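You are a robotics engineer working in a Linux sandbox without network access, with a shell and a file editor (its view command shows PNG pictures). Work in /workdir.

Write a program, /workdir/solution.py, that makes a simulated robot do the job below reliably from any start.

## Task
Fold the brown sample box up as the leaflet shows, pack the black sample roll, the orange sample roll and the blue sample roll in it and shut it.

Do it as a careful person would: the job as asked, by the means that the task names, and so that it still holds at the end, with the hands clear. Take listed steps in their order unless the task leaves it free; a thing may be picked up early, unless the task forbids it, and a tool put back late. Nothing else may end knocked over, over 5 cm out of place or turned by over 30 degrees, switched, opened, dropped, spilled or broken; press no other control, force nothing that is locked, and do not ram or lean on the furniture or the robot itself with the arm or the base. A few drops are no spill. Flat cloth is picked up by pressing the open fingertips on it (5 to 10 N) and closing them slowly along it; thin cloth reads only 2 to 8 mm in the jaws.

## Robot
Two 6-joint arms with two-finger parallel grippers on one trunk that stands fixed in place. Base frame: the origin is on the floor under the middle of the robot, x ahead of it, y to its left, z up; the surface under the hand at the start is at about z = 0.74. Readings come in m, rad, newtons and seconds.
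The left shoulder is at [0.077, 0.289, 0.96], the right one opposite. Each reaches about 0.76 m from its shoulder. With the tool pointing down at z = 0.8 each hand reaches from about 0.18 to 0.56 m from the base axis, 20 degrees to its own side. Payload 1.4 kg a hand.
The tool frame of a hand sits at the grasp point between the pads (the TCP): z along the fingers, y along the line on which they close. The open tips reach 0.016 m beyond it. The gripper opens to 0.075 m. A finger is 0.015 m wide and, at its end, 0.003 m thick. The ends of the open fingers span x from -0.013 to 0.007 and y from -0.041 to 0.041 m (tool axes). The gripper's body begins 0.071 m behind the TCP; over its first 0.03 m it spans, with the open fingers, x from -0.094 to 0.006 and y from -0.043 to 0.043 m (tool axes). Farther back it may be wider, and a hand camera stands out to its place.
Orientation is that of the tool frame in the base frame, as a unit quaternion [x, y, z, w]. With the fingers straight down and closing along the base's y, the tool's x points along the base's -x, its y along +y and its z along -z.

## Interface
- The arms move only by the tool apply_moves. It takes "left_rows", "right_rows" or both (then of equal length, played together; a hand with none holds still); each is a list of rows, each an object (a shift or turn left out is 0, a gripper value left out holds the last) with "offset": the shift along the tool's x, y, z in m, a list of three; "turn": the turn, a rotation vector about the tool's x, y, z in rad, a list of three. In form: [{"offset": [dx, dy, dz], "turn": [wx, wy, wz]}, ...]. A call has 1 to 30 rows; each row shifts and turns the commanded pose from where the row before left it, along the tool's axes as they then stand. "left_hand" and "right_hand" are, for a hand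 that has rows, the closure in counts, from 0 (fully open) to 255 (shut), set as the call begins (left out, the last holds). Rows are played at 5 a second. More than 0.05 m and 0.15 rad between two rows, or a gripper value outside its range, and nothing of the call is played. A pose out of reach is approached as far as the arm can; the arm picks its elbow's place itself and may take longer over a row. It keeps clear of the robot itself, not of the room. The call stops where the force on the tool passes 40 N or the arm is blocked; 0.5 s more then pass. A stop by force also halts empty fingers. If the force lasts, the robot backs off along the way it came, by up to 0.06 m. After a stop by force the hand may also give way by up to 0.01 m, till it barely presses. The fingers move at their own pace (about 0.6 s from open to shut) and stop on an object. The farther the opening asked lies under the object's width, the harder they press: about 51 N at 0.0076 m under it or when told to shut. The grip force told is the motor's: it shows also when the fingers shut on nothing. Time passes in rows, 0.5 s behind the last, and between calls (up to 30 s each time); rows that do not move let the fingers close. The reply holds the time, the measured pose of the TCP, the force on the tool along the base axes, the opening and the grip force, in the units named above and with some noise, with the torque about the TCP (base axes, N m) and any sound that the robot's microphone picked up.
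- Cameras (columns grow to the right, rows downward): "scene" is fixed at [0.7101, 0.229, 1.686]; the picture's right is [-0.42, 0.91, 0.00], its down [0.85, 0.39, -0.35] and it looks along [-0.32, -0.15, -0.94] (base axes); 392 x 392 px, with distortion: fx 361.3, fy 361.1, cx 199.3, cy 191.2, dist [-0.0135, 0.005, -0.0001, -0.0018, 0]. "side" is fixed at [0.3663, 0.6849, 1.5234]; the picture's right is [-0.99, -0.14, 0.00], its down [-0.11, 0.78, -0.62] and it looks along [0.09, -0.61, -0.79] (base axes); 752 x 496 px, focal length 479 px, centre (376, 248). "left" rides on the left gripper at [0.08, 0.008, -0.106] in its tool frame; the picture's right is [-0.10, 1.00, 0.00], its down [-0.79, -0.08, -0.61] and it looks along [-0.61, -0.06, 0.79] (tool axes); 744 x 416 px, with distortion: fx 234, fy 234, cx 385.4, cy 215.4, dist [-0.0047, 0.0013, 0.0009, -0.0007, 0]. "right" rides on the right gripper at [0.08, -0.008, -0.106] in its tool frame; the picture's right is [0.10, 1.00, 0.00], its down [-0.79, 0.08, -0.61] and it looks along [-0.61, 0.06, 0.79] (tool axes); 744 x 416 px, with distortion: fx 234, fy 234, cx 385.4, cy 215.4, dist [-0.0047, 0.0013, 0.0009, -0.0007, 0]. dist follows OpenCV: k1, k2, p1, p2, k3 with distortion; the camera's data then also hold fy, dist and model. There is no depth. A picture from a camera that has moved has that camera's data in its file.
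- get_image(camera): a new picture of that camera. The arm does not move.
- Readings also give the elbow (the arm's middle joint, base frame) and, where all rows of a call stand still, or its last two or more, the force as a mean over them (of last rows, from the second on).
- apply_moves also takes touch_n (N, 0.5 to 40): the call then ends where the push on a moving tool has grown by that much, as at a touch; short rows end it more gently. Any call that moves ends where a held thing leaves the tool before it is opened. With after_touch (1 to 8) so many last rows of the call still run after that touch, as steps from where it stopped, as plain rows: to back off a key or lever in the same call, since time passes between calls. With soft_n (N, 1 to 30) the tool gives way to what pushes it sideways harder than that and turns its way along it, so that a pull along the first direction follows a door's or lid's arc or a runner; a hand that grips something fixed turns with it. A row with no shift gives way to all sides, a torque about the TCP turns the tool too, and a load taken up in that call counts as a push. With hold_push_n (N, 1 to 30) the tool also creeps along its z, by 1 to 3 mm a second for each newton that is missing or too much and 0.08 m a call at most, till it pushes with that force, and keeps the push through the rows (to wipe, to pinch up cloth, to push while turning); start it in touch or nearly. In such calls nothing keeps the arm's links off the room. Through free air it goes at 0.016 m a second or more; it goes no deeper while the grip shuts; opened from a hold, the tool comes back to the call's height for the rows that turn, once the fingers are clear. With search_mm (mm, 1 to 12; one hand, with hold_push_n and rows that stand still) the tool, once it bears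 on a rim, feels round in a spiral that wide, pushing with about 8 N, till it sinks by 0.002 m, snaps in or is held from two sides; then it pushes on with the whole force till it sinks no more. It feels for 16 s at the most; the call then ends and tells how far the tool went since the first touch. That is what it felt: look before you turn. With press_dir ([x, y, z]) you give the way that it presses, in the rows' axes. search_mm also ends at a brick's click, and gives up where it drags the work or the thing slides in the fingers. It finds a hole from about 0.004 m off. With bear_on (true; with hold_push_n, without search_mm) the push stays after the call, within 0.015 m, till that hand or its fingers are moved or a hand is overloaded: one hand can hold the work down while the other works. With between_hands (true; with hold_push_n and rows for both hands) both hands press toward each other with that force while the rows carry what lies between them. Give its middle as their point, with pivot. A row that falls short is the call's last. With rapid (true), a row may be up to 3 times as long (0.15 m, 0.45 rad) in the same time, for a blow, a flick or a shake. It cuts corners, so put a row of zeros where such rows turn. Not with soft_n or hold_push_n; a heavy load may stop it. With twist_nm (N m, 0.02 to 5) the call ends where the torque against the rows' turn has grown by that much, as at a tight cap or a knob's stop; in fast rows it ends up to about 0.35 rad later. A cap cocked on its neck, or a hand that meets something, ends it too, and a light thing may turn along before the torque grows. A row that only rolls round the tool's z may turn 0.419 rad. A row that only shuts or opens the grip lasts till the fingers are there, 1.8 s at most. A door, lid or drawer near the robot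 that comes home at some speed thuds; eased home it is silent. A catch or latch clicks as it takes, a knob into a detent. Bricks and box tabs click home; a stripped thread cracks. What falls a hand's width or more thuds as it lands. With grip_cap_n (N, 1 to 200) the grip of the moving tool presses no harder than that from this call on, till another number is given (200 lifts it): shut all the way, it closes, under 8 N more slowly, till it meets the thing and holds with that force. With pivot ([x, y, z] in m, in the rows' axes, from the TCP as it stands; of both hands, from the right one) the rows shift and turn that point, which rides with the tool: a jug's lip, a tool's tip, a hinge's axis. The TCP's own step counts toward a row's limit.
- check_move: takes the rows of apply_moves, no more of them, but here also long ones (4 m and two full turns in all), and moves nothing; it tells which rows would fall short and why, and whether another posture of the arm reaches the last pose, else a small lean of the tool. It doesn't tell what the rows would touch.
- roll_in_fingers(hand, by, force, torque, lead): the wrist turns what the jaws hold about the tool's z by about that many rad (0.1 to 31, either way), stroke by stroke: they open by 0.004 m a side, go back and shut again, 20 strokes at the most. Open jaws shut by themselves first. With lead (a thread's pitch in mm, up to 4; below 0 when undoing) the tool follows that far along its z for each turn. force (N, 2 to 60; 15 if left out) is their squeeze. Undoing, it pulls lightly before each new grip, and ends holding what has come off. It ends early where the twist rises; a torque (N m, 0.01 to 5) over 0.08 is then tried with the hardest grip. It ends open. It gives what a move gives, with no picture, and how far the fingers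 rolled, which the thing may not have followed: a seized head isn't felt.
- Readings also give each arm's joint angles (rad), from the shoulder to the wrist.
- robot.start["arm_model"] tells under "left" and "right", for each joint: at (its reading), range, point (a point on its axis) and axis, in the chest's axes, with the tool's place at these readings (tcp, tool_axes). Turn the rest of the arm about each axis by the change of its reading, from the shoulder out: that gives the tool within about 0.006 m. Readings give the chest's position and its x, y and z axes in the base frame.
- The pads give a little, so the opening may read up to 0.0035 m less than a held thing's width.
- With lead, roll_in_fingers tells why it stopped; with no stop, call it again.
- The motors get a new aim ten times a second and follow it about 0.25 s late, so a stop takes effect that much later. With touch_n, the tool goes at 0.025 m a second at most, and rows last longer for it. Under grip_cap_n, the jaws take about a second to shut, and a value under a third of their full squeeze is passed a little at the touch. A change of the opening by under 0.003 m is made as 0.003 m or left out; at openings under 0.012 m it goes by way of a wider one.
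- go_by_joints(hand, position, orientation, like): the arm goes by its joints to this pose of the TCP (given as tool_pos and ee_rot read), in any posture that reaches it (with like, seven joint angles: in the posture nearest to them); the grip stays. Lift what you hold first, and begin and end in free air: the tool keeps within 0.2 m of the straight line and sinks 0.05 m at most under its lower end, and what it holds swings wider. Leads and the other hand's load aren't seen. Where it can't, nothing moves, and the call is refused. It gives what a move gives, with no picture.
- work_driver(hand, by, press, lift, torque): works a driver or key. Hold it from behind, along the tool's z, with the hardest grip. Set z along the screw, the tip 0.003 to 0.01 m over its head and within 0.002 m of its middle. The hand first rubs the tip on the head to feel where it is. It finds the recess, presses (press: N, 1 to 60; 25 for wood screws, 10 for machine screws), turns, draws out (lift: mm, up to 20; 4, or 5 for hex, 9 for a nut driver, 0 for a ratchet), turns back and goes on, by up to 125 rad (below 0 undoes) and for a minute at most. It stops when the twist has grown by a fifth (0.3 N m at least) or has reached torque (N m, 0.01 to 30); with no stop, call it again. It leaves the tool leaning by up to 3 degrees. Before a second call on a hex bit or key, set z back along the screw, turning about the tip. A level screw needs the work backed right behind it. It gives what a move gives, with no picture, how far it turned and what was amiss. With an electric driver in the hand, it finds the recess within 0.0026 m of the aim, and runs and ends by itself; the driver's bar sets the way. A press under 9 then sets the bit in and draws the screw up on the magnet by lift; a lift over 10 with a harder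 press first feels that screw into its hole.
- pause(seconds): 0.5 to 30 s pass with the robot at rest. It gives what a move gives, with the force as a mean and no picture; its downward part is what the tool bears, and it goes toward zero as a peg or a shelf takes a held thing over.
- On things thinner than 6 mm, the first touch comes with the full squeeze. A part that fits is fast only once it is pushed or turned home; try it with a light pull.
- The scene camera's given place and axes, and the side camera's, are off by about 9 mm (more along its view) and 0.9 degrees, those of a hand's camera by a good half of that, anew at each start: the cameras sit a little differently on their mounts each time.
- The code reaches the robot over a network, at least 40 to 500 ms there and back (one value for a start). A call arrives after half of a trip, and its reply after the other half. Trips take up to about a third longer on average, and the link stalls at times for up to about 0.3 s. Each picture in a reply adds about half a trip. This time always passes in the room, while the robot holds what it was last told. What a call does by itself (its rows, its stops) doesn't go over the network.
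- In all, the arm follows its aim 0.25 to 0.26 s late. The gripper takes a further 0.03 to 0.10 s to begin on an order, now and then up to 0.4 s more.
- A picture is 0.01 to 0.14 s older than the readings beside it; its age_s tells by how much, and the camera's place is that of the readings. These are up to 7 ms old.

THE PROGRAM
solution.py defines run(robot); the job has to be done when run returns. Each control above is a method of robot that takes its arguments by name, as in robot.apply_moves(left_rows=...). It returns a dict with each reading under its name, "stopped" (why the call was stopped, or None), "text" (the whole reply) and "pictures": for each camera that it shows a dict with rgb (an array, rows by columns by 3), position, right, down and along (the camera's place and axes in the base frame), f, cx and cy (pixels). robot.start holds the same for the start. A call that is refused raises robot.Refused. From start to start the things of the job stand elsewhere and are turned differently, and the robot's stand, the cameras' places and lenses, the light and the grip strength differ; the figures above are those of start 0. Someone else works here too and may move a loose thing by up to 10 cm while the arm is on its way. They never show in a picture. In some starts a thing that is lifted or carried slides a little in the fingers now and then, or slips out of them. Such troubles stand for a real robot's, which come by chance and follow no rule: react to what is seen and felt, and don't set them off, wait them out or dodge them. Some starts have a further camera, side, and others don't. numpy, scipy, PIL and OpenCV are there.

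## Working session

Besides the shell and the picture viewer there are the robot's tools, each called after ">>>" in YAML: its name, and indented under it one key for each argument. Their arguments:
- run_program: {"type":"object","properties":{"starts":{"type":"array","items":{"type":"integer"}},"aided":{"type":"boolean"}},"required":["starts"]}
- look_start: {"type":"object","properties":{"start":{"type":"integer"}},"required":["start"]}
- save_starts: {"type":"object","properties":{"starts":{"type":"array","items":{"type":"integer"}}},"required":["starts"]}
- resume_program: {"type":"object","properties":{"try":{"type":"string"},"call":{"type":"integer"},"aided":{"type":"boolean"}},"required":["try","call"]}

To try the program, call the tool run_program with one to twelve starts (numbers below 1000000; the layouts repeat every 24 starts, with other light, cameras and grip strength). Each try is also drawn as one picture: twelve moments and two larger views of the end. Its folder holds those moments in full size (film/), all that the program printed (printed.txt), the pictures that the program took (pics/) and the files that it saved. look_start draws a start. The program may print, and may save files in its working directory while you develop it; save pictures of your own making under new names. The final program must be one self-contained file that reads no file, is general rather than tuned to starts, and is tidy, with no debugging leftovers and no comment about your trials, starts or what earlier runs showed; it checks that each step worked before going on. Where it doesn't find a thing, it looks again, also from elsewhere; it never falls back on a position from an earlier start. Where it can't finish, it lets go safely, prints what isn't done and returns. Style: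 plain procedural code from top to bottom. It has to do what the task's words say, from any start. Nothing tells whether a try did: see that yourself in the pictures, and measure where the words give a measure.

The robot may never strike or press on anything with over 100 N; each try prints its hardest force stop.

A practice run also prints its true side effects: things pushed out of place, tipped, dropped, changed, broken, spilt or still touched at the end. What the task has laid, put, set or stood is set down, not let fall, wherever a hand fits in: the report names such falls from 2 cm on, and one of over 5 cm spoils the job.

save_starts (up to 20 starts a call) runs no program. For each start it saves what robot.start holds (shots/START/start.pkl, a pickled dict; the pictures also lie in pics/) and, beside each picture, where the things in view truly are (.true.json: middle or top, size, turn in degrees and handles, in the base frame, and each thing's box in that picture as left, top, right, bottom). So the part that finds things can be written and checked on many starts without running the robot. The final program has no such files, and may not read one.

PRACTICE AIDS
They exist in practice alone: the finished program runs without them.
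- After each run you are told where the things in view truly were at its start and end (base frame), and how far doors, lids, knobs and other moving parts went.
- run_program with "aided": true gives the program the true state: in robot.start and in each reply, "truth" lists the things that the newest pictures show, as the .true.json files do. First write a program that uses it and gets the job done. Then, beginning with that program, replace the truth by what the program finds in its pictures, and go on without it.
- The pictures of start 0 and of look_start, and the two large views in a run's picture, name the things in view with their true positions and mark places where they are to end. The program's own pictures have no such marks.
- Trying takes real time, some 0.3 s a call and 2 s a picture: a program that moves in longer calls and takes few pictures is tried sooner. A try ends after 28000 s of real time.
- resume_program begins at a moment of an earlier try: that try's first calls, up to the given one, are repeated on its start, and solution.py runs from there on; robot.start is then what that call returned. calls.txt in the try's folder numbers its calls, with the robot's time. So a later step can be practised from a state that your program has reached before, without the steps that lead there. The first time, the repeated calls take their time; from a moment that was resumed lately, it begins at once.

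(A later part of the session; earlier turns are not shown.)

```bash
cd /workdir; cat src/b_box.py src/c_see.py
```

```text
# ------------------------------------------------------------------ the blank
# Its frame lies under the middle of the floor, u (x) to the right side wall and v (y) to the lid.

CARD = 0.003


def mirrored(outline):
    return [(-u, v) for u, v in outline[::-1]]


def both_halves(outline):
    return outline + mirrored(outline)


SIDE = [(.0815, -.0832), (.1198, -.0832), (.1198, .0832), (.0815, .0832)]
FRONT_EAR = [(.085, -.0832), (.085, -.1325), (.1085, -.1325), (.118, -.114), (.118, -.0832)]
BACK_EAR = [(.118, .0832), (.118, .109), (.1085, .1285), (.085, .1285), (.085, .0832)]
WING = [(.077, .1295), (.085, .132), (.093, .138), (.1015, .1505), (.107, .164), (.107, .2697), (.077, .280)]
TAB = [(.029, -.169), (.029, -.172), (.061, -.172), (.061, -.169)]

# panel: the panel it hangs on, a point of its crease, the axis it folds up about, its convex pieces
PANELS = {
    'floor': (None, None, None, [both_halves([(.0815, -.0866), (.0815, .0866)])]),
    'right side': ('floor', (.0815, 0), -Y, [SIDE]),
    'left side': ('floor', (-.0815, 0), Y, [mirrored(SIDE)]),
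    'right front ear': ('right side', (.1, -.0832), -X, [FRONT_EAR]),
    'left front ear': ('left side', (-.1, -.0832), -X, [mirrored(FRONT_EAR)]),
    'right back ear': ('right side', (.1, .0832), X, [BACK_EAR]),
    'left back ear': ('left side', (-.1, .0832), X, [mirrored(BACK_EAR)]),
    'front wall': ('floor', (0, -.0866), -X, [both_halves([(.083, -.1247), (.083, -.0866)])]),
    'wall top': ('front wall', (0, -.1247), -X, [both_halves([(.080, -.1315), (.080, -.1247)])]),
    'inner wall': ('wall top', (0, -.1315), -X, [both_halves([(.076, -.169), (.079, -.1315)]), TAB, mirrored(TAB)]),
    'back wall': ('floor', (0, .0866), X, [both_halves([(.0815, .0866), (.0815, .1244)])]),
    'lid': ('back wall', (0, .1244), X, [both_halves([(.077, .1244), (.077, .2875)])]),
    'lid flap': ('lid', (0, .2875), X, [both_halves([(.072, .2875), (.061, .3175)])]),
    'right lid wing': ('lid', (.077, .2), -Y, [WING]),
    'left lid wing': ('lid', (-.077, .2), Y, [mirrored(WING)]),
}


def frame(panel, folds):
    """Where the folds (degrees by panel) take a panel from its place in the flat blank."""
    parent, crease, axis, _ = PANELS[panel]
    if parent is None:
        return np.eye(4)
    return frame(parent, folds) @ spin(axis, folds.get(panel, 0), np.array([*crease, CARD / 2]))


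NAMES = list(PANELS)
CREASES = np.array([(*(PANELS[panel][1] or (0, 0)), CARD / 2) for panel in NAMES])
AXES = np.array([0 * X, *[PANELS[panel][2] for panel in NAMES[1:]]])


def hangs_on(panel, other):
    return panel is not None and (panel == other or hangs_on(PANELS[panel][0], other))


CARRIES = np.array([[hangs_on(panel, other) for other in NAMES] for panel in NAMES])


def frames(folds):
    """The frames of all panels."""
    poses = np.tile(np.eye(4), (len(NAMES), 1, 1))
    poses[:, :3, :3] = Rotation.from_rotvec(AXES * np.radians([[folds.get(panel, 0)] for panel in NAMES])).as_matrix()
    poses[:, :3, 3] = CREASES - np.einsum('kij,kj->ki', poses[:, :3, :3], CREASES)
    for i, panel in enumerate(NAMES[1:], 1):
        poses[i] = poses[NAMES.index(PANELS[panel][0])] @ poses[i]
    return poses


def draw_blank():
    """The flat blank as a picture of panel numbers, two pixels to the millimetre."""
    plan = np.full((1400, 1400), 255, np.uint8)
    for i, panel in enumerate(NAMES):
        for outline in PANELS[panel][3]:
            cv2.fillConvexPoly(plan, np.int32(np.round(np.array(outline) * 2000 + 700)), i)
    return plan


PLAN = draw_blank()


def panel_at(points):
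    cells = np.clip(points[..., :2] * 2000 + 700.5, 0, 1399).astype(int)
    return PLAN[cells[..., 1], cells[..., 0]]


def trace_rims():
    """Points along all panels' rims: their place, the direction out of the panel, and the panel's number."""
    points, outward, numbers = [], [], []
    for i, panel in enumerate(NAMES):
        for outline in map(np.array, PANELS[panel][3]):
            for a, b in zip(outline, np.roll(outline, -1, 0)):
                count = int(np.linalg.norm(b - a) / 0.005)
                out = np.cross([*(b - a), 0], Z) / np.linalg.norm(b - a)
                points += [(*(a + (b - a) * (k + 0.5) / count), CARD / 2) for k in range(count)]
                outward += [out * np.sign(out[:2] @ (a - outline.mean(0)))] * count
                numbers += [i] * count
    return np.array(points), np.array(outward), np.array(numbers)


RIM, RIM_OUT, RIM_PANEL = trace_rims()
RIM_ALONG = np.cross(RIM_OUT, Z)
FLUTED = (panel_at(RIM + 0.001 * RIM_OUT) == 255) & (np.abs(RIM_OUT[:, 0]) > 0.7)
FACE = np.array([(u, v, CARD / 2) for u in np.arange(-0.114, 0.12, 0.012) for v in np.arange(-0.165, 0.32, 0.012)])
FACE = FACE[panel_at(FACE) < 255]


def on_panels(poses, numbers, points):
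    return np.einsum('nij,nj->ni', poses[numbers, :3, :3], points) + poses[numbers, :3, 3]


def corners(folds, panels=NAMES):
    return np.vstack([carried(frame(panel, folds), [(u, v, CARD / 2) for outline in PANELS[panel][3] for u, v in outline])
                      for panel in panels])


def surface(folds, panels=NAMES):
    """Points on the rims and all over the faces of these panels."""
    points, numbers = np.vstack([RIM, FACE]), np.r_[RIM_PANEL, panel_at(FACE)]
    chosen = np.isin(numbers, [NAMES.index(panel) for panel in panels])
    return on_panels(frames(folds), numbers[chosen], points[chosen])


# ------------------------------------------------------------------ pictures

MAT_TINT = np.array([-0.23, 0.16])
FINGER = np.array([(.006, 0, .016), (-.005, 0, .016), (.006, .0025, .016), (-.005, .0025, .016), (.007, .008, -.014),
                   (.008, .026, -.056), (.008, 0, -.056), (-.052, 0, -.032), (-.052, .012, -.032), (-.052, .026, -.056),
                   (-.052, 0, -.056)])
GRIPPER_BODY = np.array([(x, y, z) for x in (-.094, .008) for y in (-.045, .045) for z in (-.067, -.16)])


def ramp(values, zero, one):
    return np.clip((values - zero) / (one - zero), 0, 1)


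def view_of(camera, shot=None):
    """A picture with its camera. Tint and light are told against the green mat's, as the camera first showed it."""
    shot = shot or now.robot.get_image(camera=camera)['pictures'][camera]
    colour = np.log(cv2.GaussianBlur(shot['rgb'].astype(np.float32), (0, 0), 0.8) + 2)
    tint, light = -np.diff(colour, axis=2), colour.mean(2)
    if camera not in now.cast:
        green = (tint[..., 0] < -0.1) & (tint[..., 1] > 0)
        now.cast[camera] = np.float32(np.median(tint[green], 0) - MAT_TINT), np.median(light[green])
    tint, light = tint - now.cast[camera][0], light - now.cast[camera][1]
    red, yellow = tint[..., 0], tint[..., 1]
    card = ramp(red, 0.03, 0.11) * ramp(yellow, 0.13, 0.2) * ramp(red, 0.48, 0.38) * ramp(light, -2.2, -1.6)
    mat = ramp(red, -0.05, -0.12) * ramp(yellow, 0, 0.07) * ramp(light, -2.2, -1.6)
    grey = np.log(np.exp(light) + 0.15)
    grain = np.sqrt(cv2.cornerMinEigenVal(grey, 5).clip(0))
    return SimpleNamespace(
        pose=pose_of(shot['position'], np.c_[shot['right'], shot['down'], shot['along']]),
        focus=np.array([shot['f'], shot.get('fy', shot['f'])]), middle=np.array([shot['cx'], shot['cy']]),
        bend=np.array(shot.get('dist', np.zeros(5))), tint=tint, light=light, grey=grey, card=card, mat=mat,
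        other=np.maximum(mat, (1 - card) * ramp(light, -0.5, -0.2)), clear=np.ones_like(light),
        grain=cv2.GaussianBlur(grain, (0, 0), 1))


def project(view, points):
    local = (points - view.pose[:3, 3]) @ view.pose[:3, :3]
    flat = local[..., :2] / np.maximum(local[..., 2:], 1e-3)
    square = np.minimum((flat ** 2).sum(-1, keepdims=True), 4)
    skew = view.bend[[3, 2]]
    flat = flat * (1 + view.bend[0] * square + view.bend[1] * square ** 2 + 2 * flat @ skew[:, None]) + square * skew
    return flat * view.focus + view.middle


def sample(image, pixels):
    """The image's values at these pixels; 0 outside it."""
    rows = np.float32(np.clip(pixels, -9, 9999).reshape(-1, 2))
    rows = np.resize(rows, (len(rows) // 1000 + 1, 1000, 2))
    values = cv2.remap(image, rows, None, cv2.INTER_LINEAR).reshape(-1, *image.shape[2:])
    return values[:pixels.size // 2].reshape(pixels.shape[:-1] + image.shape[2:])


def blot(view, image, points, grow=0):
    """Set the image to 0 where a convex body is, given by its corners."""
    points = points[(points - view.pose[:3, 3]) @ view.pose[:3, 2] > 0.01]
    if len(points):
        outline = cv2.convexHull(np.int32(np.clip(project(view, points), -9999, 9999)))
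        cv2.fillConvexPoly(image, outline, 0)
        cv2.polylines(image, [outline], True, 0, 2 * grow + 1)


def gripper_parts(pose, width):
    return [carried(pose, part) for part in (GRIPPER_BODY, FINGER + Y * width / 2, (FINGER + Y * width / 2) * [1, -1, 1])]


def hide_arms(view, camera):
    """Mark where the picture shows the robot itself."""
    ball = Rotation.create_group('O').apply([0.95, 0.45, 0.2])
    for hand in SIGN:
        for part in gripper_parts(reading(hand) @ shift(now.tips[hand]), opening(hand)):
            blot(view, view.clear, part, 3 if hand == camera else 8)
        if hand != camera:
            wrist, knuckle, _, elbow = posture(hand, reading(hand))[2][-4:]
            for link in ((wrist, knuckle), (knuckle, elbow), (elbow, arm_base(hand))):
                blot(view, view.clear, np.vstack([end + 0.055 * ball for end in link]))
    return view


def find_tips(hand, view):
    """How far the fingers lie, along the tool's axes, from where the camera's given place puts them."""
    marks = [((.006, .00255 + .181 * up, .016 - up), (0, .181, -1), Y) for up in np.arange(.002, .026, .0015)]
    marks += [((x, 0, .0159), X, -Y) for x in np.arange(-.0035, .0045, .001)]
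    marks += [((-.0045 - up, 0, .016 - up), X + Z, -Y) for up in np.arange(.002, .014, .0015)]
    marks += [((.006, y, .016), Y, X + Z) for y in (.001, .0013, .0016)]
    points, along, out = np.array(marks).transpose(1, 0, 2)
    points, along, out = [np.vstack([each, each * [1, -1, 1]]) for each in (points + Y * opening(hand) / 2, along, out)]
    tool = reading(hand)
    across = normals(view, *[carried(tool, points + 0.001 * way) for way in (0, along, out)])
    bright = np.exp(view.light) * (1 + np.linalg.norm(view.tint, axis=2))
    shifts = grid(*[np.arange(-0.015, 0.0151, 0.0012)] * 3)[:, None]
    pixels = project(view, carried(tool, points[::2] + shifts))
    contrast = np.log((sample(bright, pixels + 2 * across[::2]) + 0.05) / (sample(bright, pixels - 2 * across[::2]) + 0.05))
    tips = shifts[np.clip(contrast, -0.5, 0.5).mean(1).argmax(), 0]
    for reach in (4, 2.5, 2):
        pixels, steps = project(view, carried(tool, points + tips)), np.arange(-reach - 1, reach + 1.01, 0.25)
        line = sample(bright, pixels[:, None] + steps[:, None] * across[:, None])
        rise = line[:, 8:] - line[:, :-8]
        rise = np.maximum(rise - 0.6 * np.maximum(rise.max(1, keepdims=True), 0), 0) + 1e-9
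        slopes = np.array([((project(view, carried(tool, points + tips + 1e-4 * way)) - pixels) * across).sum(1) / 1e-4
                           for way in np.eye(3)]).T
        tips = tips + robust_step(slopes, rise @ steps[4:-4] / rise.sum(1), 1, [0.4] * 4, np.ones(3), np.zeros(3))[0]
    return tips


def normals(view, points, along, out):
    """Unit vectors in the picture that cross edges, which run from points to along, toward out."""
    pixels = project(view, points)
    across = (project(view, along) - pixels)[:, ::-1] * [1, -1]
    across *= np.sign(((project(view, out) - pixels) * across).sum(1, keepdims=True))
    return across / (np.linalg.norm(across, axis=1, keepdims=True) + 1e-9)


def robust_step(slopes, gaps, weights, scales, doubts, so_far):
    """Least squares that gives up on gaps much wider than the scales. The step, and the doubts that remain."""
    step = 0 * so_far
    for scale in scales:
        heeded = weights / (1 + ((gaps - slopes @ step) / scale) ** 2)
        spread = np.linalg.inv(slopes.T * heeded @ slopes + np.diag(doubts ** -2.0))
        step = spread @ (slopes.T @ (heeded * gaps) - so_far / doubts ** 2)
    return step, np.sqrt(np.diag(spread))


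# ------------------------------------------------------------------ seeing the box

OUTLINE, FLUTES, STEP = range(3)


def edges_in(view, poses):
    """The edges that the camera should see of panels at these poses: outlines, fluted cuts, and steps from card to card."""
    into = inverse(poses)
    eyes = carried(into, view.pose[:3, 3])
    to_eye = eyes[RIM_PANEL] - RIM
    cut_shown = (to_eye * RIM_OUT).sum(1) > 0
    face = Z * (np.sign(to_eye[:, 2]) * np.where(cut_shown, -CARD / 2, CARD / 2))[:, None]
    middle, edge, along, beside = [on_panels(poses, RIM_PANEL, RIM + way) for way in
                                   (0, face, face + 0.005 * RIM_ALONG, 1.8 * face + 0.0012 * RIM_OUT)]
    rays = carried(into, beside) - eyes[:, None]
    part = (CARD / 2 - eyes[:, None, 2]) / (rays[..., 2] + 1e-12)
    met = (part > 0) & (panel_at(eyes[:, None] + part[..., None] * rays) == np.arange(len(NAMES))[:, None])
    behind = (np.where(met, part, np.inf).min(0) - 1) * np.linalg.norm(to_eye, axis=1)
    across, pixels = normals(view, edge, along, beside), project(view, edge)
    lengths = np.linalg.norm(project(view, along) - pixels, axis=1)
    shown = (behind > 0.003) & (sample(view.clear, pixels) > 0.9) & (lengths > 0.4)
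    fluted = FLUTED & cut_shown & (((pixels - project(view, middle)) * across).sum(1) > 0.9) & (lengths > 3)
    kinds, chosen = np.nonzero([shown & np.isinf(behind), shown & fluted, shown & ~fluted & (behind > 0.008) & (behind < 1)])
    points = np.where(kinds[:, None] == FLUTES, middle[chosen], edge[chosen])
    pixels, across, lengths = project(view, points), across[chosen], lengths[chosen]
    apart = pixels[:, None] - pixels
    aside, ahead = (apart * across).sum(-1), np.abs((apart * across[:, ::-1] * [1, -1]).sum(-1))
    crowd = (ramp(np.abs(aside), 4, 2) * ramp(ahead / lengths, 1, 0) * (kinds[:, None] == kinds)).sum(1)
    return SimpleNamespace(points=points, pixels=pixels, across=across, numbers=RIM_PANEL[chosen], kinds=kinds,
                           weights=np.minimum(lengths / 4, 1) / crowd * np.where(kinds == STEP, 0.6, 1))


def evidence(view, edges, steps):
    """At these steps across each edge: how much the picture bears it out, how sharply, and how much it says no."""
    def at(image, offset):
        return sample(image, edges.pixels[:, None] + (steps + offset)[:, None] * edges.across[:, None])

    inside, outside, grain = at(view.card, -2), at(view.card, 2), at(view.grain, 0)
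    flutes = ramp(grain - np.minimum(at(view.grain, 8), at(view.grain, -8)), 0.004, 0.012) * np.maximum(inside, outside)
    change = np.abs(at(view.grey, 1) - at(view.grey, -1))
    step = ramp(change, 0.03, 0.1) * inside * outside
    like = np.choose(edges.kinds[:, None], [inside * at(view.other, 2), flutes, step]) * at(view.clear, 2)
    sharp = np.choose(edges.kinds[:, None], [np.linalg.norm(at(view.tint, 0.8) - at(view.tint, -0.8), axis=-1), grain, change])
    known = np.maximum(at(view.card, 0), at(view.other, 0))
    unlike = np.choose(edges.kinds[:, None], [np.maximum(outside, at(view.other, -2)), known - flutes, 0.5 * (known - step)])
    return like, sharp, unlike.clip(0)


def fit_box(view, box, folds, doubts, reaches):
    """Draw the box's pose and folds to the edges in the picture, looking for them ever more closely."""
    spread = np.r_[[0.01] * 3, [0.05] * 3, np.radians([doubts[panel] for panel in NAMES[1:]])]
    folds, so_far, left = dict(folds), np.zeros(len(spread)), spread
    for reach in reaches:
        poses = box @ frames(folds)
        edges = edges_in(view, poses)
        steps = np.arange(-reach, reach + 0.1, 1 if reach > 6 else 0.5)
        like, sharp, _ = evidence(view, edges, steps)
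        worth = np.where(like > 0.4, sharp * (1 - 0.4 * np.abs(steps) / reach), 0)
        found = (worth.max(1) > 0) & ((edges.kinds != STEP) | (reach < 5))
        if found.sum() < 12:
            break
        points, across = edges.points[found], edges.across[found]
        pull = np.stack([((project(view, points + 1e-5 * way) - edges.pixels[found]) * across).sum(1) / 1e-5
                         for way in np.eye(3)], 1)
        creases, axes = on_panels(poses, slice(None), CREASES), np.einsum('kij,kj->ki', poses[:, :3, :3], AXES)
        turns = np.einsum('nki,ni->nk', np.cross(axes, points[:, None] - creases), pull) * CARRIES[edges.numbers[found]]
        slopes = np.c_[pull, np.cross(points - box[:3, 3], pull), turns[:, 1:]]
        weights = edges.weights[found] / (0.5 * reach + 0.5) ** 2
        step, left = robust_step(slopes, steps[worth[found].argmax(1)], weights, reach / np.array([1, 2, 4, 4]), spread, so_far)
        so_far += step
        box = pose_of(box[:3, 3] + step[:3], Rotation.from_rotvec(step[3:6]).as_matrix() @ box[:3, :3])
        folds.update({panel: folds[panel] + np.degrees(turn) for panel, turn in zip(NAMES[1:], step[6:])})
    return box, folds, dict(zip(NAMES[1:], np.degrees(left[6:])))


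def agreement(view, poses):
    """How many points of panels at these poses the picture bears out, and how many it speaks against."""
    edges = edges_in(view, poses)
    like, _, unlike = evidence(view, edges, np.array([-0.7, 0.7]))
    faces = project(view, on_panels(poses, panel_at(FACE), FACE))
    return edges.weights @ like.max(1), 0.7 * edges.weights @ unlike.min(1) + sample(view.mat, faces) @ sample(view.clear, faces)


def search_fold(view, box, folds, panel, doubt):
    """The angle of one crease that the picture bears out best, anywhere in its range."""
    angles = np.r_[folds[panel], np.arange(-35 if 'ear' in panel else -4, 125 if 'ear' in panel else 104, 2)]
    worth = [np.subtract(*agreement(view, box @ frames({**folds, panel: angle}))) for angle in angles]
    return angles[np.argmax(worth - np.minimum(((angles - folds[panel]) / doubt) ** 2 / 2, 6))]


def see_box(view, box, folds, doubts):
    """The box's pose and folds in a picture, the doubts that remain, and how well they agree with it (0 to 1)."""
    box, folds, _ = fit_box(view, box, folds, {panel: min(doubts[panel], 6) for panel in doubts}, (40, 25, 14, 8, 5))
    folds.update({panel: search_fold(view, box, folds, panel, doubts[panel]) for panel in doubts if doubts[panel] > 7})
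    box, folds, doubts = fit_box(view, box, folds, doubts, (6, 4, 2.5, 2))
    fitting, against = agreement(view, box @ frames(folds))
    return box, folds, doubts, fitting / (fitting + against + 10)


def likely_places(view, places):
    """The few of these places at which the box would cover most card in the picture, and little else."""
    poses, numbers = frames(now.folds), panel_at(FACE[::5])
    points, facing = on_panels(poses, numbers, FACE[::5]), poses[numbers, :3, 2]
    cover = (view.card - view.other) * view.clear
    worth = []
    for boxes in np.array_split(lying_at(places), len(places) // 2000 + 1):
        rays = points - carried(inverse(boxes), view.pose[:3, 3])[:, None]
        areas = np.abs((rays * facing).sum(-1)) / np.linalg.norm(rays, axis=-1) ** 3
        worth.extend((sample(cover, project(view, carried(boxes, points))) * areas).sum(1))
    worth, best = np.array(worth), []
    for _ in range(3):
        best.append(places[worth.argmax()])
        worth[distance(places, best[-1]) < 0.06] = -np.inf
    return best


def find_box(view, places):
    """The box wherever it lies among these places, as see_box tells it."""
    firm = {panel: min(doubt, 6) for panel, doubt in now.doubts.items()}
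    box = max([see_box(view, lying_at(place), now.folds, firm) for place in likely_places(view, places)],
              key=lambda sight: sight[-1])[0]
    return see_box(view, box, now.folds, now.doubts)


# ------------------------------------------------------------------ seeing the rolls

ROLLS = ('black', 'orange', 'blue')
ROLL_RADIUS, ROLL_HEIGHT = 0.026, 0.025
CIRCLE = np.array([heading(angle) for angle in range(0, 360, 15)])


def colour_of(view, roll):
    red, yellow = view.tint[..., 0], view.tint[..., 1]
    black = ramp(view.light, -0.3, -0.5) * ramp(np.hypot(red, yellow), 0.2, 0.12)
    return {'black': black, 'orange': ramp(red, 0.32, 0.42), 'blue': ramp(yellow, -0.15, -0.27) * ramp(red, 0, -0.08)}[roll] * view.clear


def find_roll(view, roll, spots):
    """Which of these spots the roll stands on, and how much it looks like that (0 to 1)."""
    def around(image, radius):
        return sample(image, project(view, spots[:, None] + radius * CIRCLE[::2] + ROLL_HEIGHT * Z))

    colour = colour_of(view, roll)
    apart = np.sort(around(view.clear - colour, 0.036), 1)[:, -7:].mean(1)
    core = around(ramp(view.tint[..., 0], 0.03, 0.1), 0.008).mean(1)
    worth = around(colour, 0.019).mean(1) * apart * (0.3 + 0.7 * core)
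    return spots[worth.argmax()], worth.max()


def fit_roll(view, roll, spot):
    """The roll's foot, in height too, from its outline in a close picture."""
    colour = colour_of(view, roll)
    for reach, gap in ((0.016, 4), (0.005, 1.5)):
        rims = np.vstack([ROLL_RADIUS * CIRCLE, ROLL_RADIUS * CIRCLE + ROLL_HEIGHT * Z])
        rims = rims[cv2.convexHull(np.float32(project(view, spot + rims)), returnPoints=False)[:, 0]]
        across = normals(view, spot + rims, spot + rims + 0.01 * np.cross(Z, rims), spot + 1.1 * (rims - 0.0125 * Z) + 0.0125 * Z)
        spots = spot + grid(*[np.linspace(-reach, reach, 13)] * 3)
        pixels = project(view, spots[:, None] + rims)
        worth = sum(sample(colour, pixels - each * across) - sample(colour, pixels + each * across) for each in (gap, gap / 3))
        spot = spots[worth.sum(1).argmax()]
    return spot
```

```bash
cd /workdir; cat src/d_look.py src/e_fold.py
```

```text
# ------------------------------------------------------------------ the table, and what stands on it

CELL, MAP_SHAPE, MAP_CORNER = 0.005, (170, 280), np.array([0.05, -0.6])
CELLS = grid(*[MAP_CORNER[i] + CELL * np.arange(MAP_SHAPE[i]) for i in (0, 1)], [TABLE])
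ANYWHERE = grid(np.arange(0.25, 0.7, 0.015), np.arange(-0.25, 0.45, 0.015), np.arange(-180, 180, 6))
NEAR_BY = grid(np.arange(-0.12, 0.121, 0.01), np.arange(-0.12, 0.121, 0.01), np.arange(-30, 31, 5))


def on_map(chart, points):
    cells = np.clip((points[..., :2] - MAP_CORNER) / CELL + 0.5, 0, np.subtract(MAP_SHAPE, 1)).astype(int)
    return chart[cells[..., 0], cells[..., 1]]


def depth_in(region):
    return CELL * (ndimage.distance_transform_edt(region) - ndimage.distance_transform_edt(~region))


def chart_table(views):
    """Chart how far each spot lies inside the table's edge, and from whatever stands on it but the box and the rolls."""
    bare = np.max([sample(view.mat * view.clear, project(view, CELLS)) for view in views], 0).reshape(MAP_SHAPE) > 0.5
    patches = ndimage.label(ndimage.binary_opening(bare, iterations=2))[0]
    bare = patches == np.bincount(patches[bare]).argmax()
    table = np.zeros(MAP_SHAPE, np.uint8)
    cv2.fillConvexPoly(table, cv2.convexHull(cv2.findNonZero(np.uint8(bare))), 1)
    now.inside = depth_in(table > 0)
    blank = (panel_at(carried(inverse(now.box), CELLS)) < 255).reshape(MAP_SHAPE)
    beyond = CELLS[:, 0].reshape(MAP_SHAPE) > CELLS[table.ravel() > 0, 0].min() + 0.1
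    standing = ndimage.binary_opening(beyond & ~bare & ~blank, iterations=8)
    now.apart = depth_in(~ndimage.binary_dilation(standing, np.ones((3, 3)), 3, beyond & ~bare & ~blank))


# ------------------------------------------------------------------ where to work

PLACE_GRID = np.stack(np.meshgrid(np.arange(0.315, 0.516, 0.0125), np.arange(-0.045, 0.29, 0.025), np.arange(-40, 56, 5),
                                  indexing='ij'), -1)
PLACES = PLACE_GRID.reshape(-1, 3)


def rate(hand, boxes, ways, near=None):
    """For each box pose and each way (a row of tool poses in the box's frame), the ease of its hardest pose."""
    return ease(hand, boxes[..., None, None, :, :] @ ways, near).min(-1)


def rank(ways):
    return np.linspace(0, 0.12, len(ways))


def rate_places(*needs):
    """How well each of PLACES suits all needs, which are pairs of a hand and its ways, best way first."""
    worth = np.minimum(room(lying_at(PLACES)), 0.6)
    for hand, ways in needs:
        open_places = worth > 0
        suits = rate(hand, lying_at(PLACES[open_places]), ways) - rank(ways)
        worth[open_places] = np.minimum(worth[open_places], suits.max(-1))
    near_by = ndimage.grey_erosion(worth.reshape(PLACE_GRID.shape[:3]), footprint=ndimage.generate_binary_structure(3, 1))
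    return np.where(worth > 0, (worth + near_by.ravel().clip(0)) / 2, worth)


def best_way(hand, ways, near=None):
    suits = np.minimum(rate(hand, now.box, ways, near), 0.6) - rank(ways)
    return int(suits.argmax()), suits.max()


def journey(places):
    return distance(places, place_of(now.box))


def command_for(hand, tool, box=None):
    """The pose to ask for, so that the fingers stand at this pose in the box as the hand's own camera saw it."""
    return (now.seen[hand] if box is None else box) @ tool @ shift(-now.tips[hand])


def pushing(hand, tool, force, point=TIP, box=None):
    box = now.seen[hand] if box is None else box
    return loaded(hand, command_for(hand, tool, box), box[:3, :3] @ force, point)


def in_box(hand):
    return inverse(now.seen[hand]) @ reading(hand) @ shift(now.tips[hand])


def approach(hand, tool, width, height=0.83):
    set_jaws(hand, width, rows=1)
    now.seen[hand] = now.box
    travel(hand, command_for(hand, tool), height)
    look(hand)


def withdraw(hand, rise=0.06):
    move(hand, reading(hand), shift(Z * rise) @ reading(hand))
    look(hand)


# ------------------------------------------------------------------ sliding the blank

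def drag_to(hand, goal):
    """Press on a side wall and its ear, which are small enough to turn on the table, and slide toward goal."""
    push, parts = 11, np.linspace(0, 1, 7)
    spots = [(0.101 * su, 0.08 * sv, CARD) for su, side in ((-1, 'left side'), (1, 'right side')) for sv in (-1, 1)
             if now.folds[side] < 15]
    tools = np.array([tip_at(spot, downward(yaw, pitch)) for pitch in (0, 15, -15, 28, -28) for yaw in (0, 180)
                      for spot in spots])
    start = place_of(now.box)
    boxes = lying_at(start + np.outer(parts, goal - start))
    suits = np.minimum.accumulate(rate(hand, boxes, np.stack([shift(Z * z) @ tools for z in (-0.012, 0.05)], 1)))
    reached = (suits > 0.25).sum(0)
    worth = reached + np.minimum(suits[reached - 1, np.arange(len(tools))], 0.6) - 0.02 * np.arange(len(tools))
    tool, count = tools[worth.argmax()], reached[worth.argmax()]
    if count < 2:
        raise Stuck('the blank lies where I cannot slide it')
    approach(hand, shift(Z * 0.05) @ tool, 0.055)
    move(hand, command_for(hand, shift(Z * 0.01) @ tool))
    look(hand)
    move(hand, pushing(hand, tool, -push * Z), step=0.01)
    boxes = boxes[:count] @ inverse(boxes[0]) @ now.seen[hand]
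    spot = carried(boxes @ tool, TIP)
    lead = 0.3 * (spot[-1] - spot[0]) / np.linalg.norm(spot[-1] - spot[0])
    move(hand, *[loaded(hand, command_for(hand, tool, box), push * (lead - Z)) for box in boxes[1:]],
         step=0.015, turn_step=0.07)
    for _ in range(4):
        goal, read = command_for(hand, tool, boxes[-1]), reading(hand)
        short, turn = (carried(goal, TIP) - carried(read, TIP)) * [1, 1, 0], np.degrees(turn_between(read, goal)[2])
        if np.linalg.norm(short) < 0.005 and abs(turn) < 2:
            break
        move(hand, shift(short) @ spin(Z, turn, carried(now.command[hand], TIP)) @ now.command[hand], step=0.015)
    now.box = boxes[-1]
    withdraw(hand, 0.05)


def drag_for(*needs):
    for _ in range(5):
        if suits_now(*needs):
            return
        drag_to('left', PLACES[(rate_places(*needs) - 0.5 * journey(PLACES)).argmax()])


# ------------------------------------------------------------------ holding the card down, and pushing it

def clearance(tools, width, points):
    """Least gap between the gripper, at each of these poses, and the points."""
    x, y, z = np.moveaxis(carried(inverse(tools), points), -1, 0)
    y, up = np.abs(y) - width / 2, TIP[2] - z
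    back = 0.0025 + np.maximum(0.18 * up, 0.43 * up - 0.0075)
    finger = np.max([x - 0.007, (-0.005 - up - x) * 0.7, -0.052 - x, -y, y - back, -up, up - 0.09], 0)
    body = np.max([x - 0.008, -0.094 - x, y + width / 2 - 0.045, 0.083 - up], 0)
    camera = np.max([x - 0.1, -x, y + width / 2 - 0.025, 0.1 - up, up - 0.15], 0)
    return np.min([finger, body, camera], 0).min(-1)


def leaning(yaw, toward, lean):
    """Fingers down, then the wrist leant toward a heading."""
    return spin(heading(toward + 90), lean) @ downward(yaw)


def hold_ways(u, v, headings, leans=(20, 30, 10)):
    """Ways to stand the shut fingers on a spot of the card, leaning out toward one of the headings."""
    tools = np.array([tip_at((u, v, CARD), leaning(yaw, toward, lean))
                      for toward in headings for lean in leans for yaw in range(0, 360, 30)])
    return np.stack([shift(Z * z) @ tools for z in (0, 0.06, -0.015)], 1)


def hold_down(hand, ways, work, force):
    """Press the card on the table, clear of the poses at which the other hand will work."""
    index, suits = best_way(hand, ways, arm_balls(OTHER[hand], now.box @ work))
    print('hold', index, suits)
    park(OTHER[hand])
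    approach(hand, ways[index, 1], 0)
    settle(hand, command_for(hand, shift(0.012 * Z) @ ways[index, 0]))
    move(hand, pushing(hand, ways[index, 0], force * Z), pushing(hand, ways[index, 0], force), step=0.012)


def lead(hand, tools, pushes, force, most, stride=4):
    """Push along a path of tool poses against an unknown load, by feeling how far the hand lags. True at its end."""
    tips, done = carried(tools, TIP), 0
    for _ in range(len(tools)):
        aim = min(done + stride, len(tools) - 1)
        if not move(hand, pushing(hand, tools[aim], force * pushes[aim]), step=0.015):
            return False
        tip = carried(in_box(hand), TIP)
        done = np.linalg.norm(tips[:aim + stride] - tip, axis=1).argmin()
        tell(f'  {aim} {done} f{force:.1f}', hand)
        if done >= len(tools) - 2:
            return True
        if force >= most and done <= aim - stride:
            return False
        force = np.clip(force + np.clip(200 * (tips[aim] - tip) @ pushes[aim], -2, 2), 0, most)
    return False


# ------------------------------------------------------------------ holding card by its faces

BACK = shift(-0.045 * Z)
OVERBENT, SLACK = 148, 15


def grips_on(spot, headings):
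    """Tool poses in the flat blank, with the fingertips at a spot and the card between the pads."""
    return np.array([tip_at((*spot, CARD / 2), pose_of((0, 0, 0), np.c_[np.cross(up, heading(h)), up, heading(h)]))
                     for h in headings for up in (Z, -Z)])


def rest_after(angle):
    """Where a crease springs back to when it has been kept at this angle for a while."""
    return 0.61 * angle - 2


def leading(panel, grips, stages):
    """For each grip: backed off and at the panel where it is, through stages of the folds, and backed off again."""
    tools = np.array([frame(panel, {**now.folds, **stage}) for stage in stages]) @ grips[:, None]
    entry = tools[:, :1].copy()
    entry[..., :3, 3] += carried(frame(panel, now.folds) @ grips[:, None], TIP) - carried(entry, TIP)
    return np.concatenate([entry @ BACK, entry, tools, tools[:, -1:] @ BACK], 1)


def turning(panel, grips, first, last):
    return leading(panel, grips, [{panel: angle} for angle in (*np.linspace(first, last, 6), 0.8 * last, rest_after(last))])


def take(hand, panel, tool, width=0.03):
    """Bring the open jaws over a panel, following it if it is seen elsewhere, and shut them. True if they hold it."""
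    grip = inverse(frame(panel, now.folds)) @ tool
    approach(hand, tool @ BACK, width)
    settle(hand, command_for(hand, frame(panel, now.folds) @ grip @ shift(-0.03 * Z)))
    look(hand)
    move(hand, trailed(hand, command_for(hand, frame(panel, now.folds) @ grip)), step=0.015)
    set_jaws(hand, 0, 60, 4)
    return opening(hand) > 0.001


def carry_for(hand, tool, *needs):
    """With the box held at this tool pose, bring it to the best place for what comes next."""
    start = place_of(now.seen[hand])
    worth = rate_places(*needs)
    places = PLACES[worth > 0]
    boxes = lying_at(start + np.array([0.33, 0.67, 1])[:, None, None] * (places - start))
    holdable = rate(hand, boxes, np.array([[tool, tool @ BACK]]))[..., 0].min(0)
    worth = np.minimum(worth[worth > 0], 2 * holdable) - 0.5 * journey(places)
    if len(places) and holdable[worth.argmax()] > 0:
        print('carry', places[worth.argmax()], worth.max())
        boxes = boxes[:, worth.argmax()] @ inverse(lying_at(start)) @ now.seen[hand]
        move(hand, *[command_for(hand, shift(0.003 * Z) @ tool, box) for box in boxes], command_for(hand, tool, boxes[-1]),
             step=0.02, turn_step=0.1)
        now.box, now.seen[hand] = boxes[-1] @ inverse(now.seen[hand]) @ now.box, boxes[-1]


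def overbend(hand, way, seconds=20, follow=True):
    """Lead a held panel along its way, keep it a while at the farthest, and bring it back to its rest."""
    move(hand, *[command_for(hand, tool) for tool in way[3:-3]]); tell('  there', hand)
    if follow:
        look(hand)
    settle(hand, command_for(hand, way[-4])); tell('  settled', hand)
    wait(seconds)
    move(hand, *[command_for(hand, tool) for tool in way[-3:-1]])


def let_go(hand, tool, width=0.025):
    set_jaws(hand, width)
    move(hand, command_for(hand, tool @ BACK))
    look(hand)


# ------------------------------------------------------------------ the side walls

SIDES = ('right side', 'left side')
WIDE = 0.034


def heaved(angle):
    """The blank, turned up about the crease of its left side wall."""
    return inverse(frame('left side', {'left side': angle}))


def edge_pad(angle, yaw, lean, pitch, up=0.0, out=0.0):
    """Open jaws, leant out over the right side wall; the outer pad meets its cut edge, so far up from the tip."""
    spot = carried(heaved(angle), (0.1198 + out, 0.02, 0.0005))
    return tip_at(spot, spin(Y, lean) @ downward(yaw, pitch), TIP - up * Z - Y * sin(yaw) * WIDE / 2)


HEAVES = [(lean, yaw, pitch) for lean in (20, 12) for yaw, pitch in ((-90, 12), (-90, 0), (-90, 24), (90, -12), (90, -24))]
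NUDGE, HEAVE = np.array([0, 4, 10, 16, 22, 28]), np.array([3.5, 8, 15, 25, 35, 45, 55, 64])


def heave_ways():
    """Above the edge; pressing on it while the blank is nudged up; under it while the blank is heaved up."""
    return np.array([[shift(0.012, 0, 0.05) @ edge_pad(0, yaw, lean, pitch),
                      *[edge_pad(angle, yaw, 12 - 0.3 * angle, pitch) for angle in NUDGE],
                      *[edge_pad(angle, yaw, lean, pitch, np.interp(angle, (4, 50), (0.012, 0.017))) for angle in HEAVE]]
                     for lean, yaw, pitch in HEAVES])


def clamp_ways():
    ways = hold_ways(-0.094, -0.03, (-135, -110, -160))
    lifted = np.vstack([carried(heaved(angle), surface({}, ['floor', 'front wall', 'inner wall'])) for angle in (35, 70)])
    return ways[clearance(ways[:, 0], 0, lifted) > 0.004]


def heave_needs():
    return [('left', heave_ways()[:, ::2]), ('right', clamp_ways())]


def nudge_blank(above, tools):
    """Friction on the cut edge lifts the blank far enough for the crease to keep it a little off the table."""
    approach('left', above, WIDE, 0.8)
    settle('left', command_for('left', shift(0.01, 0, 0.008) @ tools[0]))
    look('left')
    move('left', *[pushing('left', tools[0], force) for force in (-4 * Z, -7 * X - 3 * Z)], step=0.012)
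    up = [pushing('left', tool, heaved(angle)[:3, :3] @ (Z - 7 * X)) for tool, angle in zip(tools, NUDGE)]
    move('left', *up, step=0.025); tell('  nudged', 'left')
    move('left', *up[:1:-1], command_for('left', shift(0.02 * X) @ tools[2]), step=0.02); tell('  back', 'left')


def take_right_side():
    """Clamp the left side wall and heave the blank up by its other edge, which ends between the fingers."""
    ways = heave_ways()
    index, suits = best_way('left', ways)
    print('heave', index, suits)
    above, nudges, heaves = np.split(ways[index], [1, 1 + len(NUDGE)])
    hold_down('right', clamp_ways(), ways[index], -20 * Z + 3 * X)
    nudge_blank(above[0], nudges)
    move('left', command_for('left', shift(0.02, 0, 0.006) @ heaves[0]))
    move('left', pushing('left', shift(0.016 * X) @ heaves[0], -2 * Z), step=0.012); tell('  low', 'left')
    for tool, angle in zip(heaves, HEAVE):
        move('left', pushing('left', tool, heaved(angle)[:3, :3] @ (Z - np.interp(angle, (15, 55), (4, 0)) * X)), step=0.015)
        tell(f'  {angle}', 'left')
    set_jaws('left', 0, 60, 4); tell('  shut', 'left')
    grip = grips_on((0.103, 0.02), [180 - HEAVES[index][2] * sin(HEAVES[index][1])])[int(HEAVES[index][1] < 0)]
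    lower = [heaved(angle) @ frame('right side', {'right side': fold}) @ grip for angle, fold in ((68, 8), (40, 38), (20, 60), (0, 82))]
    move('left', command_for('left', lower[0]))
    wait(15); tell('  held', 'left')
    move('left', command_for('left', lower[1])); tell('  ', 'left')
    move('right', reading('right'), command_for('right', shift(-0.01, -0.03, 0.06) @ in_box('right')))
    park('right')
    move('left', *[command_for('left', tool) for tool in lower[2:]])
    look('left')
    return grip


def side_grips(side):
    su = np.sign(PANELS[side][1][0])
    return np.vstack([grips_on((0.102 * su, v), [90 + 90 * su + slant]) for slant in (0, 15, -15, 30, -30) for v in (0, -0.04)])


def side_takes(side):
    return turning(side, side_grips(side), min(now.folds[side] + SLACK, 90), 90)[:, [0, 1, 4, 7]]


def fold_held_side(side, grip, last, next_needs):
    way = turning(side, grip[None], 90, last)[0]
    carry_for('left', way[2], ('left', way[None, 2:]))
    overbend('left', shift(-0.003 * Z) @ way, follow=False)
    now.folds[side] = rest_after(last)
    carry_for('left', way[-2], *next_needs())
    let_go('left', way[-2])


def fold_side(side, last, next_needs):
    takes, turns = side_takes(side), turning(side, side_grips(side), 90, last)[:, [2, 5, 7]]
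    suits = np.minimum(rate('left', now.box, takes), 0.4) - rank(takes)
    for i in np.argsort(-suits)[:6]:
        suits[i] += 1 + min(rate_places(('left', turns[i:i + 1])).max(), 0.4)
    index = suits.argmax()
    print('side', index, suits.max())
    if take('left', side, takes[index, 1]):
        move('left', *[command_for('left', tool) for tool in takes[index, 2:]])
        look('left')
        fold_held_side(side, side_grips(side)[index], last, next_needs)


def wall_grips(slants):
    return np.array([frame(side, {side: np.clip(now.folds[side], 72, 90)}) @ grip
                     for slant, v in slants for su, side in zip((1, -1), SIDES) if now.folds[side] > 50
                     for grip in grips_on((0.099 * su, v), [90 + 90 * su + su * slant])])


def side_at(tool):
    return SIDES[int(tool[0, 3] < 0)]


def suits_now(*needs):
    here = min(room(now.box), *[best_way(hand, ways)[1] for hand, ways in needs])
    return here > min(0.6 * rate_places(*needs).max(), 0.25)


def move_box_for(*needs):
    """Take the box by a side wall and set it where it suits the needs."""
    for _ in range(3):
        if suits_now(*needs):
            return
        start, goal = place_of(now.box), PLACES[(rate_places(*needs) - 0.5 * journey(PLACES)).argmax()]
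        tools = wall_grips([(slant, v) for slant in (0, 20, -20) for v in (0.03, -0.03)])
        ways, boxes = np.stack([tools, tools @ BACK], 1), lying_at(np.linspace(start, goal, 5))
        worth = {hand: np.minimum.accumulate(rate(hand, boxes, ways)).clip(0, 0.5).sum(0) - rank(ways) for hand in SIGN}
        hand = max(SIGN, key=lambda hand: worth[hand].max())
        tool = tools[worth[hand].argmax()]
        park(OTHER[hand])
        if take(hand, side_at(tool), tool):
            carry_for(hand, tool, *needs)
        let_go(hand, tool, 0.035)


# ------------------------------------------------------------------ the ears

BACK_EARS, FRONT_EARS = ('left back ear', 'right back ear'), ('left front ear', 'right front ear')


def floor_holds(v):
    ways = hold_ways(0, v, 90 * np.sign(v) + np.array([0, 30, -30]), (20, 30, 10))
    return ways[clearance(ways[:, 0], 0, surface(now.folds, BACK_EARS + FRONT_EARS)) > 0.005]


def ear_ways(ear, first, last):
    su, sv = np.sign(PANELS[ear][1])
    grips = grips_on((0.104 * su, 0.116 * sv), 90 + 90 * su + su * sv * np.array([12, 0, 24, -10]))
    ways = turning(ear, grips, first, last)
    return ways[clearance(ways[:, -4], CARD, surface(now.folds, [PANELS[ear][0]])) > 0.002]


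def ear_needs(hand, ears):
    return [*[(hand, ear_ways(ear, -8, OVERBENT)[:, [2, 4, 6, 7]]) for ear in ears],
            (OTHER[hand], floor_holds(-0.108 * SIGN[hand]))]


def best_ear_way(hand, ear, aim, near=None):
    for last in (aim, 125, 100, 75):
        ways = ear_ways(ear, now.folds[ear] + SLACK, last)
        index, suits = best_way(hand, ways, near)
        if suits > 0.05:
            break
    print('ear', last, index, suits)
    return ways[index], last


def fold_ears(hand, ears, aim, enough):
    move_box_for(*ear_needs(hand, ears))
    work = np.vstack([best_ear_way(hand, ear, aim)[0] for ear in ears])
    hold_down(OTHER[hand], floor_holds(-0.108 * SIGN[hand]), work, -18 * Z)
    for ear in ears:
        for _ in range(3):
            way, last = best_ear_way(hand, ear, aim, arm_balls(OTHER[hand], reading(OTHER[hand])))
            if take(hand, ear, way[1]):
                overbend(hand, way, 15 if last == aim else 0.5)
            let_go(hand, way[-2]); tell('ear', hand)
            if now.folds[ear] > enough:
                break
    park(hand)
    withdraw(OTHER[hand])
```

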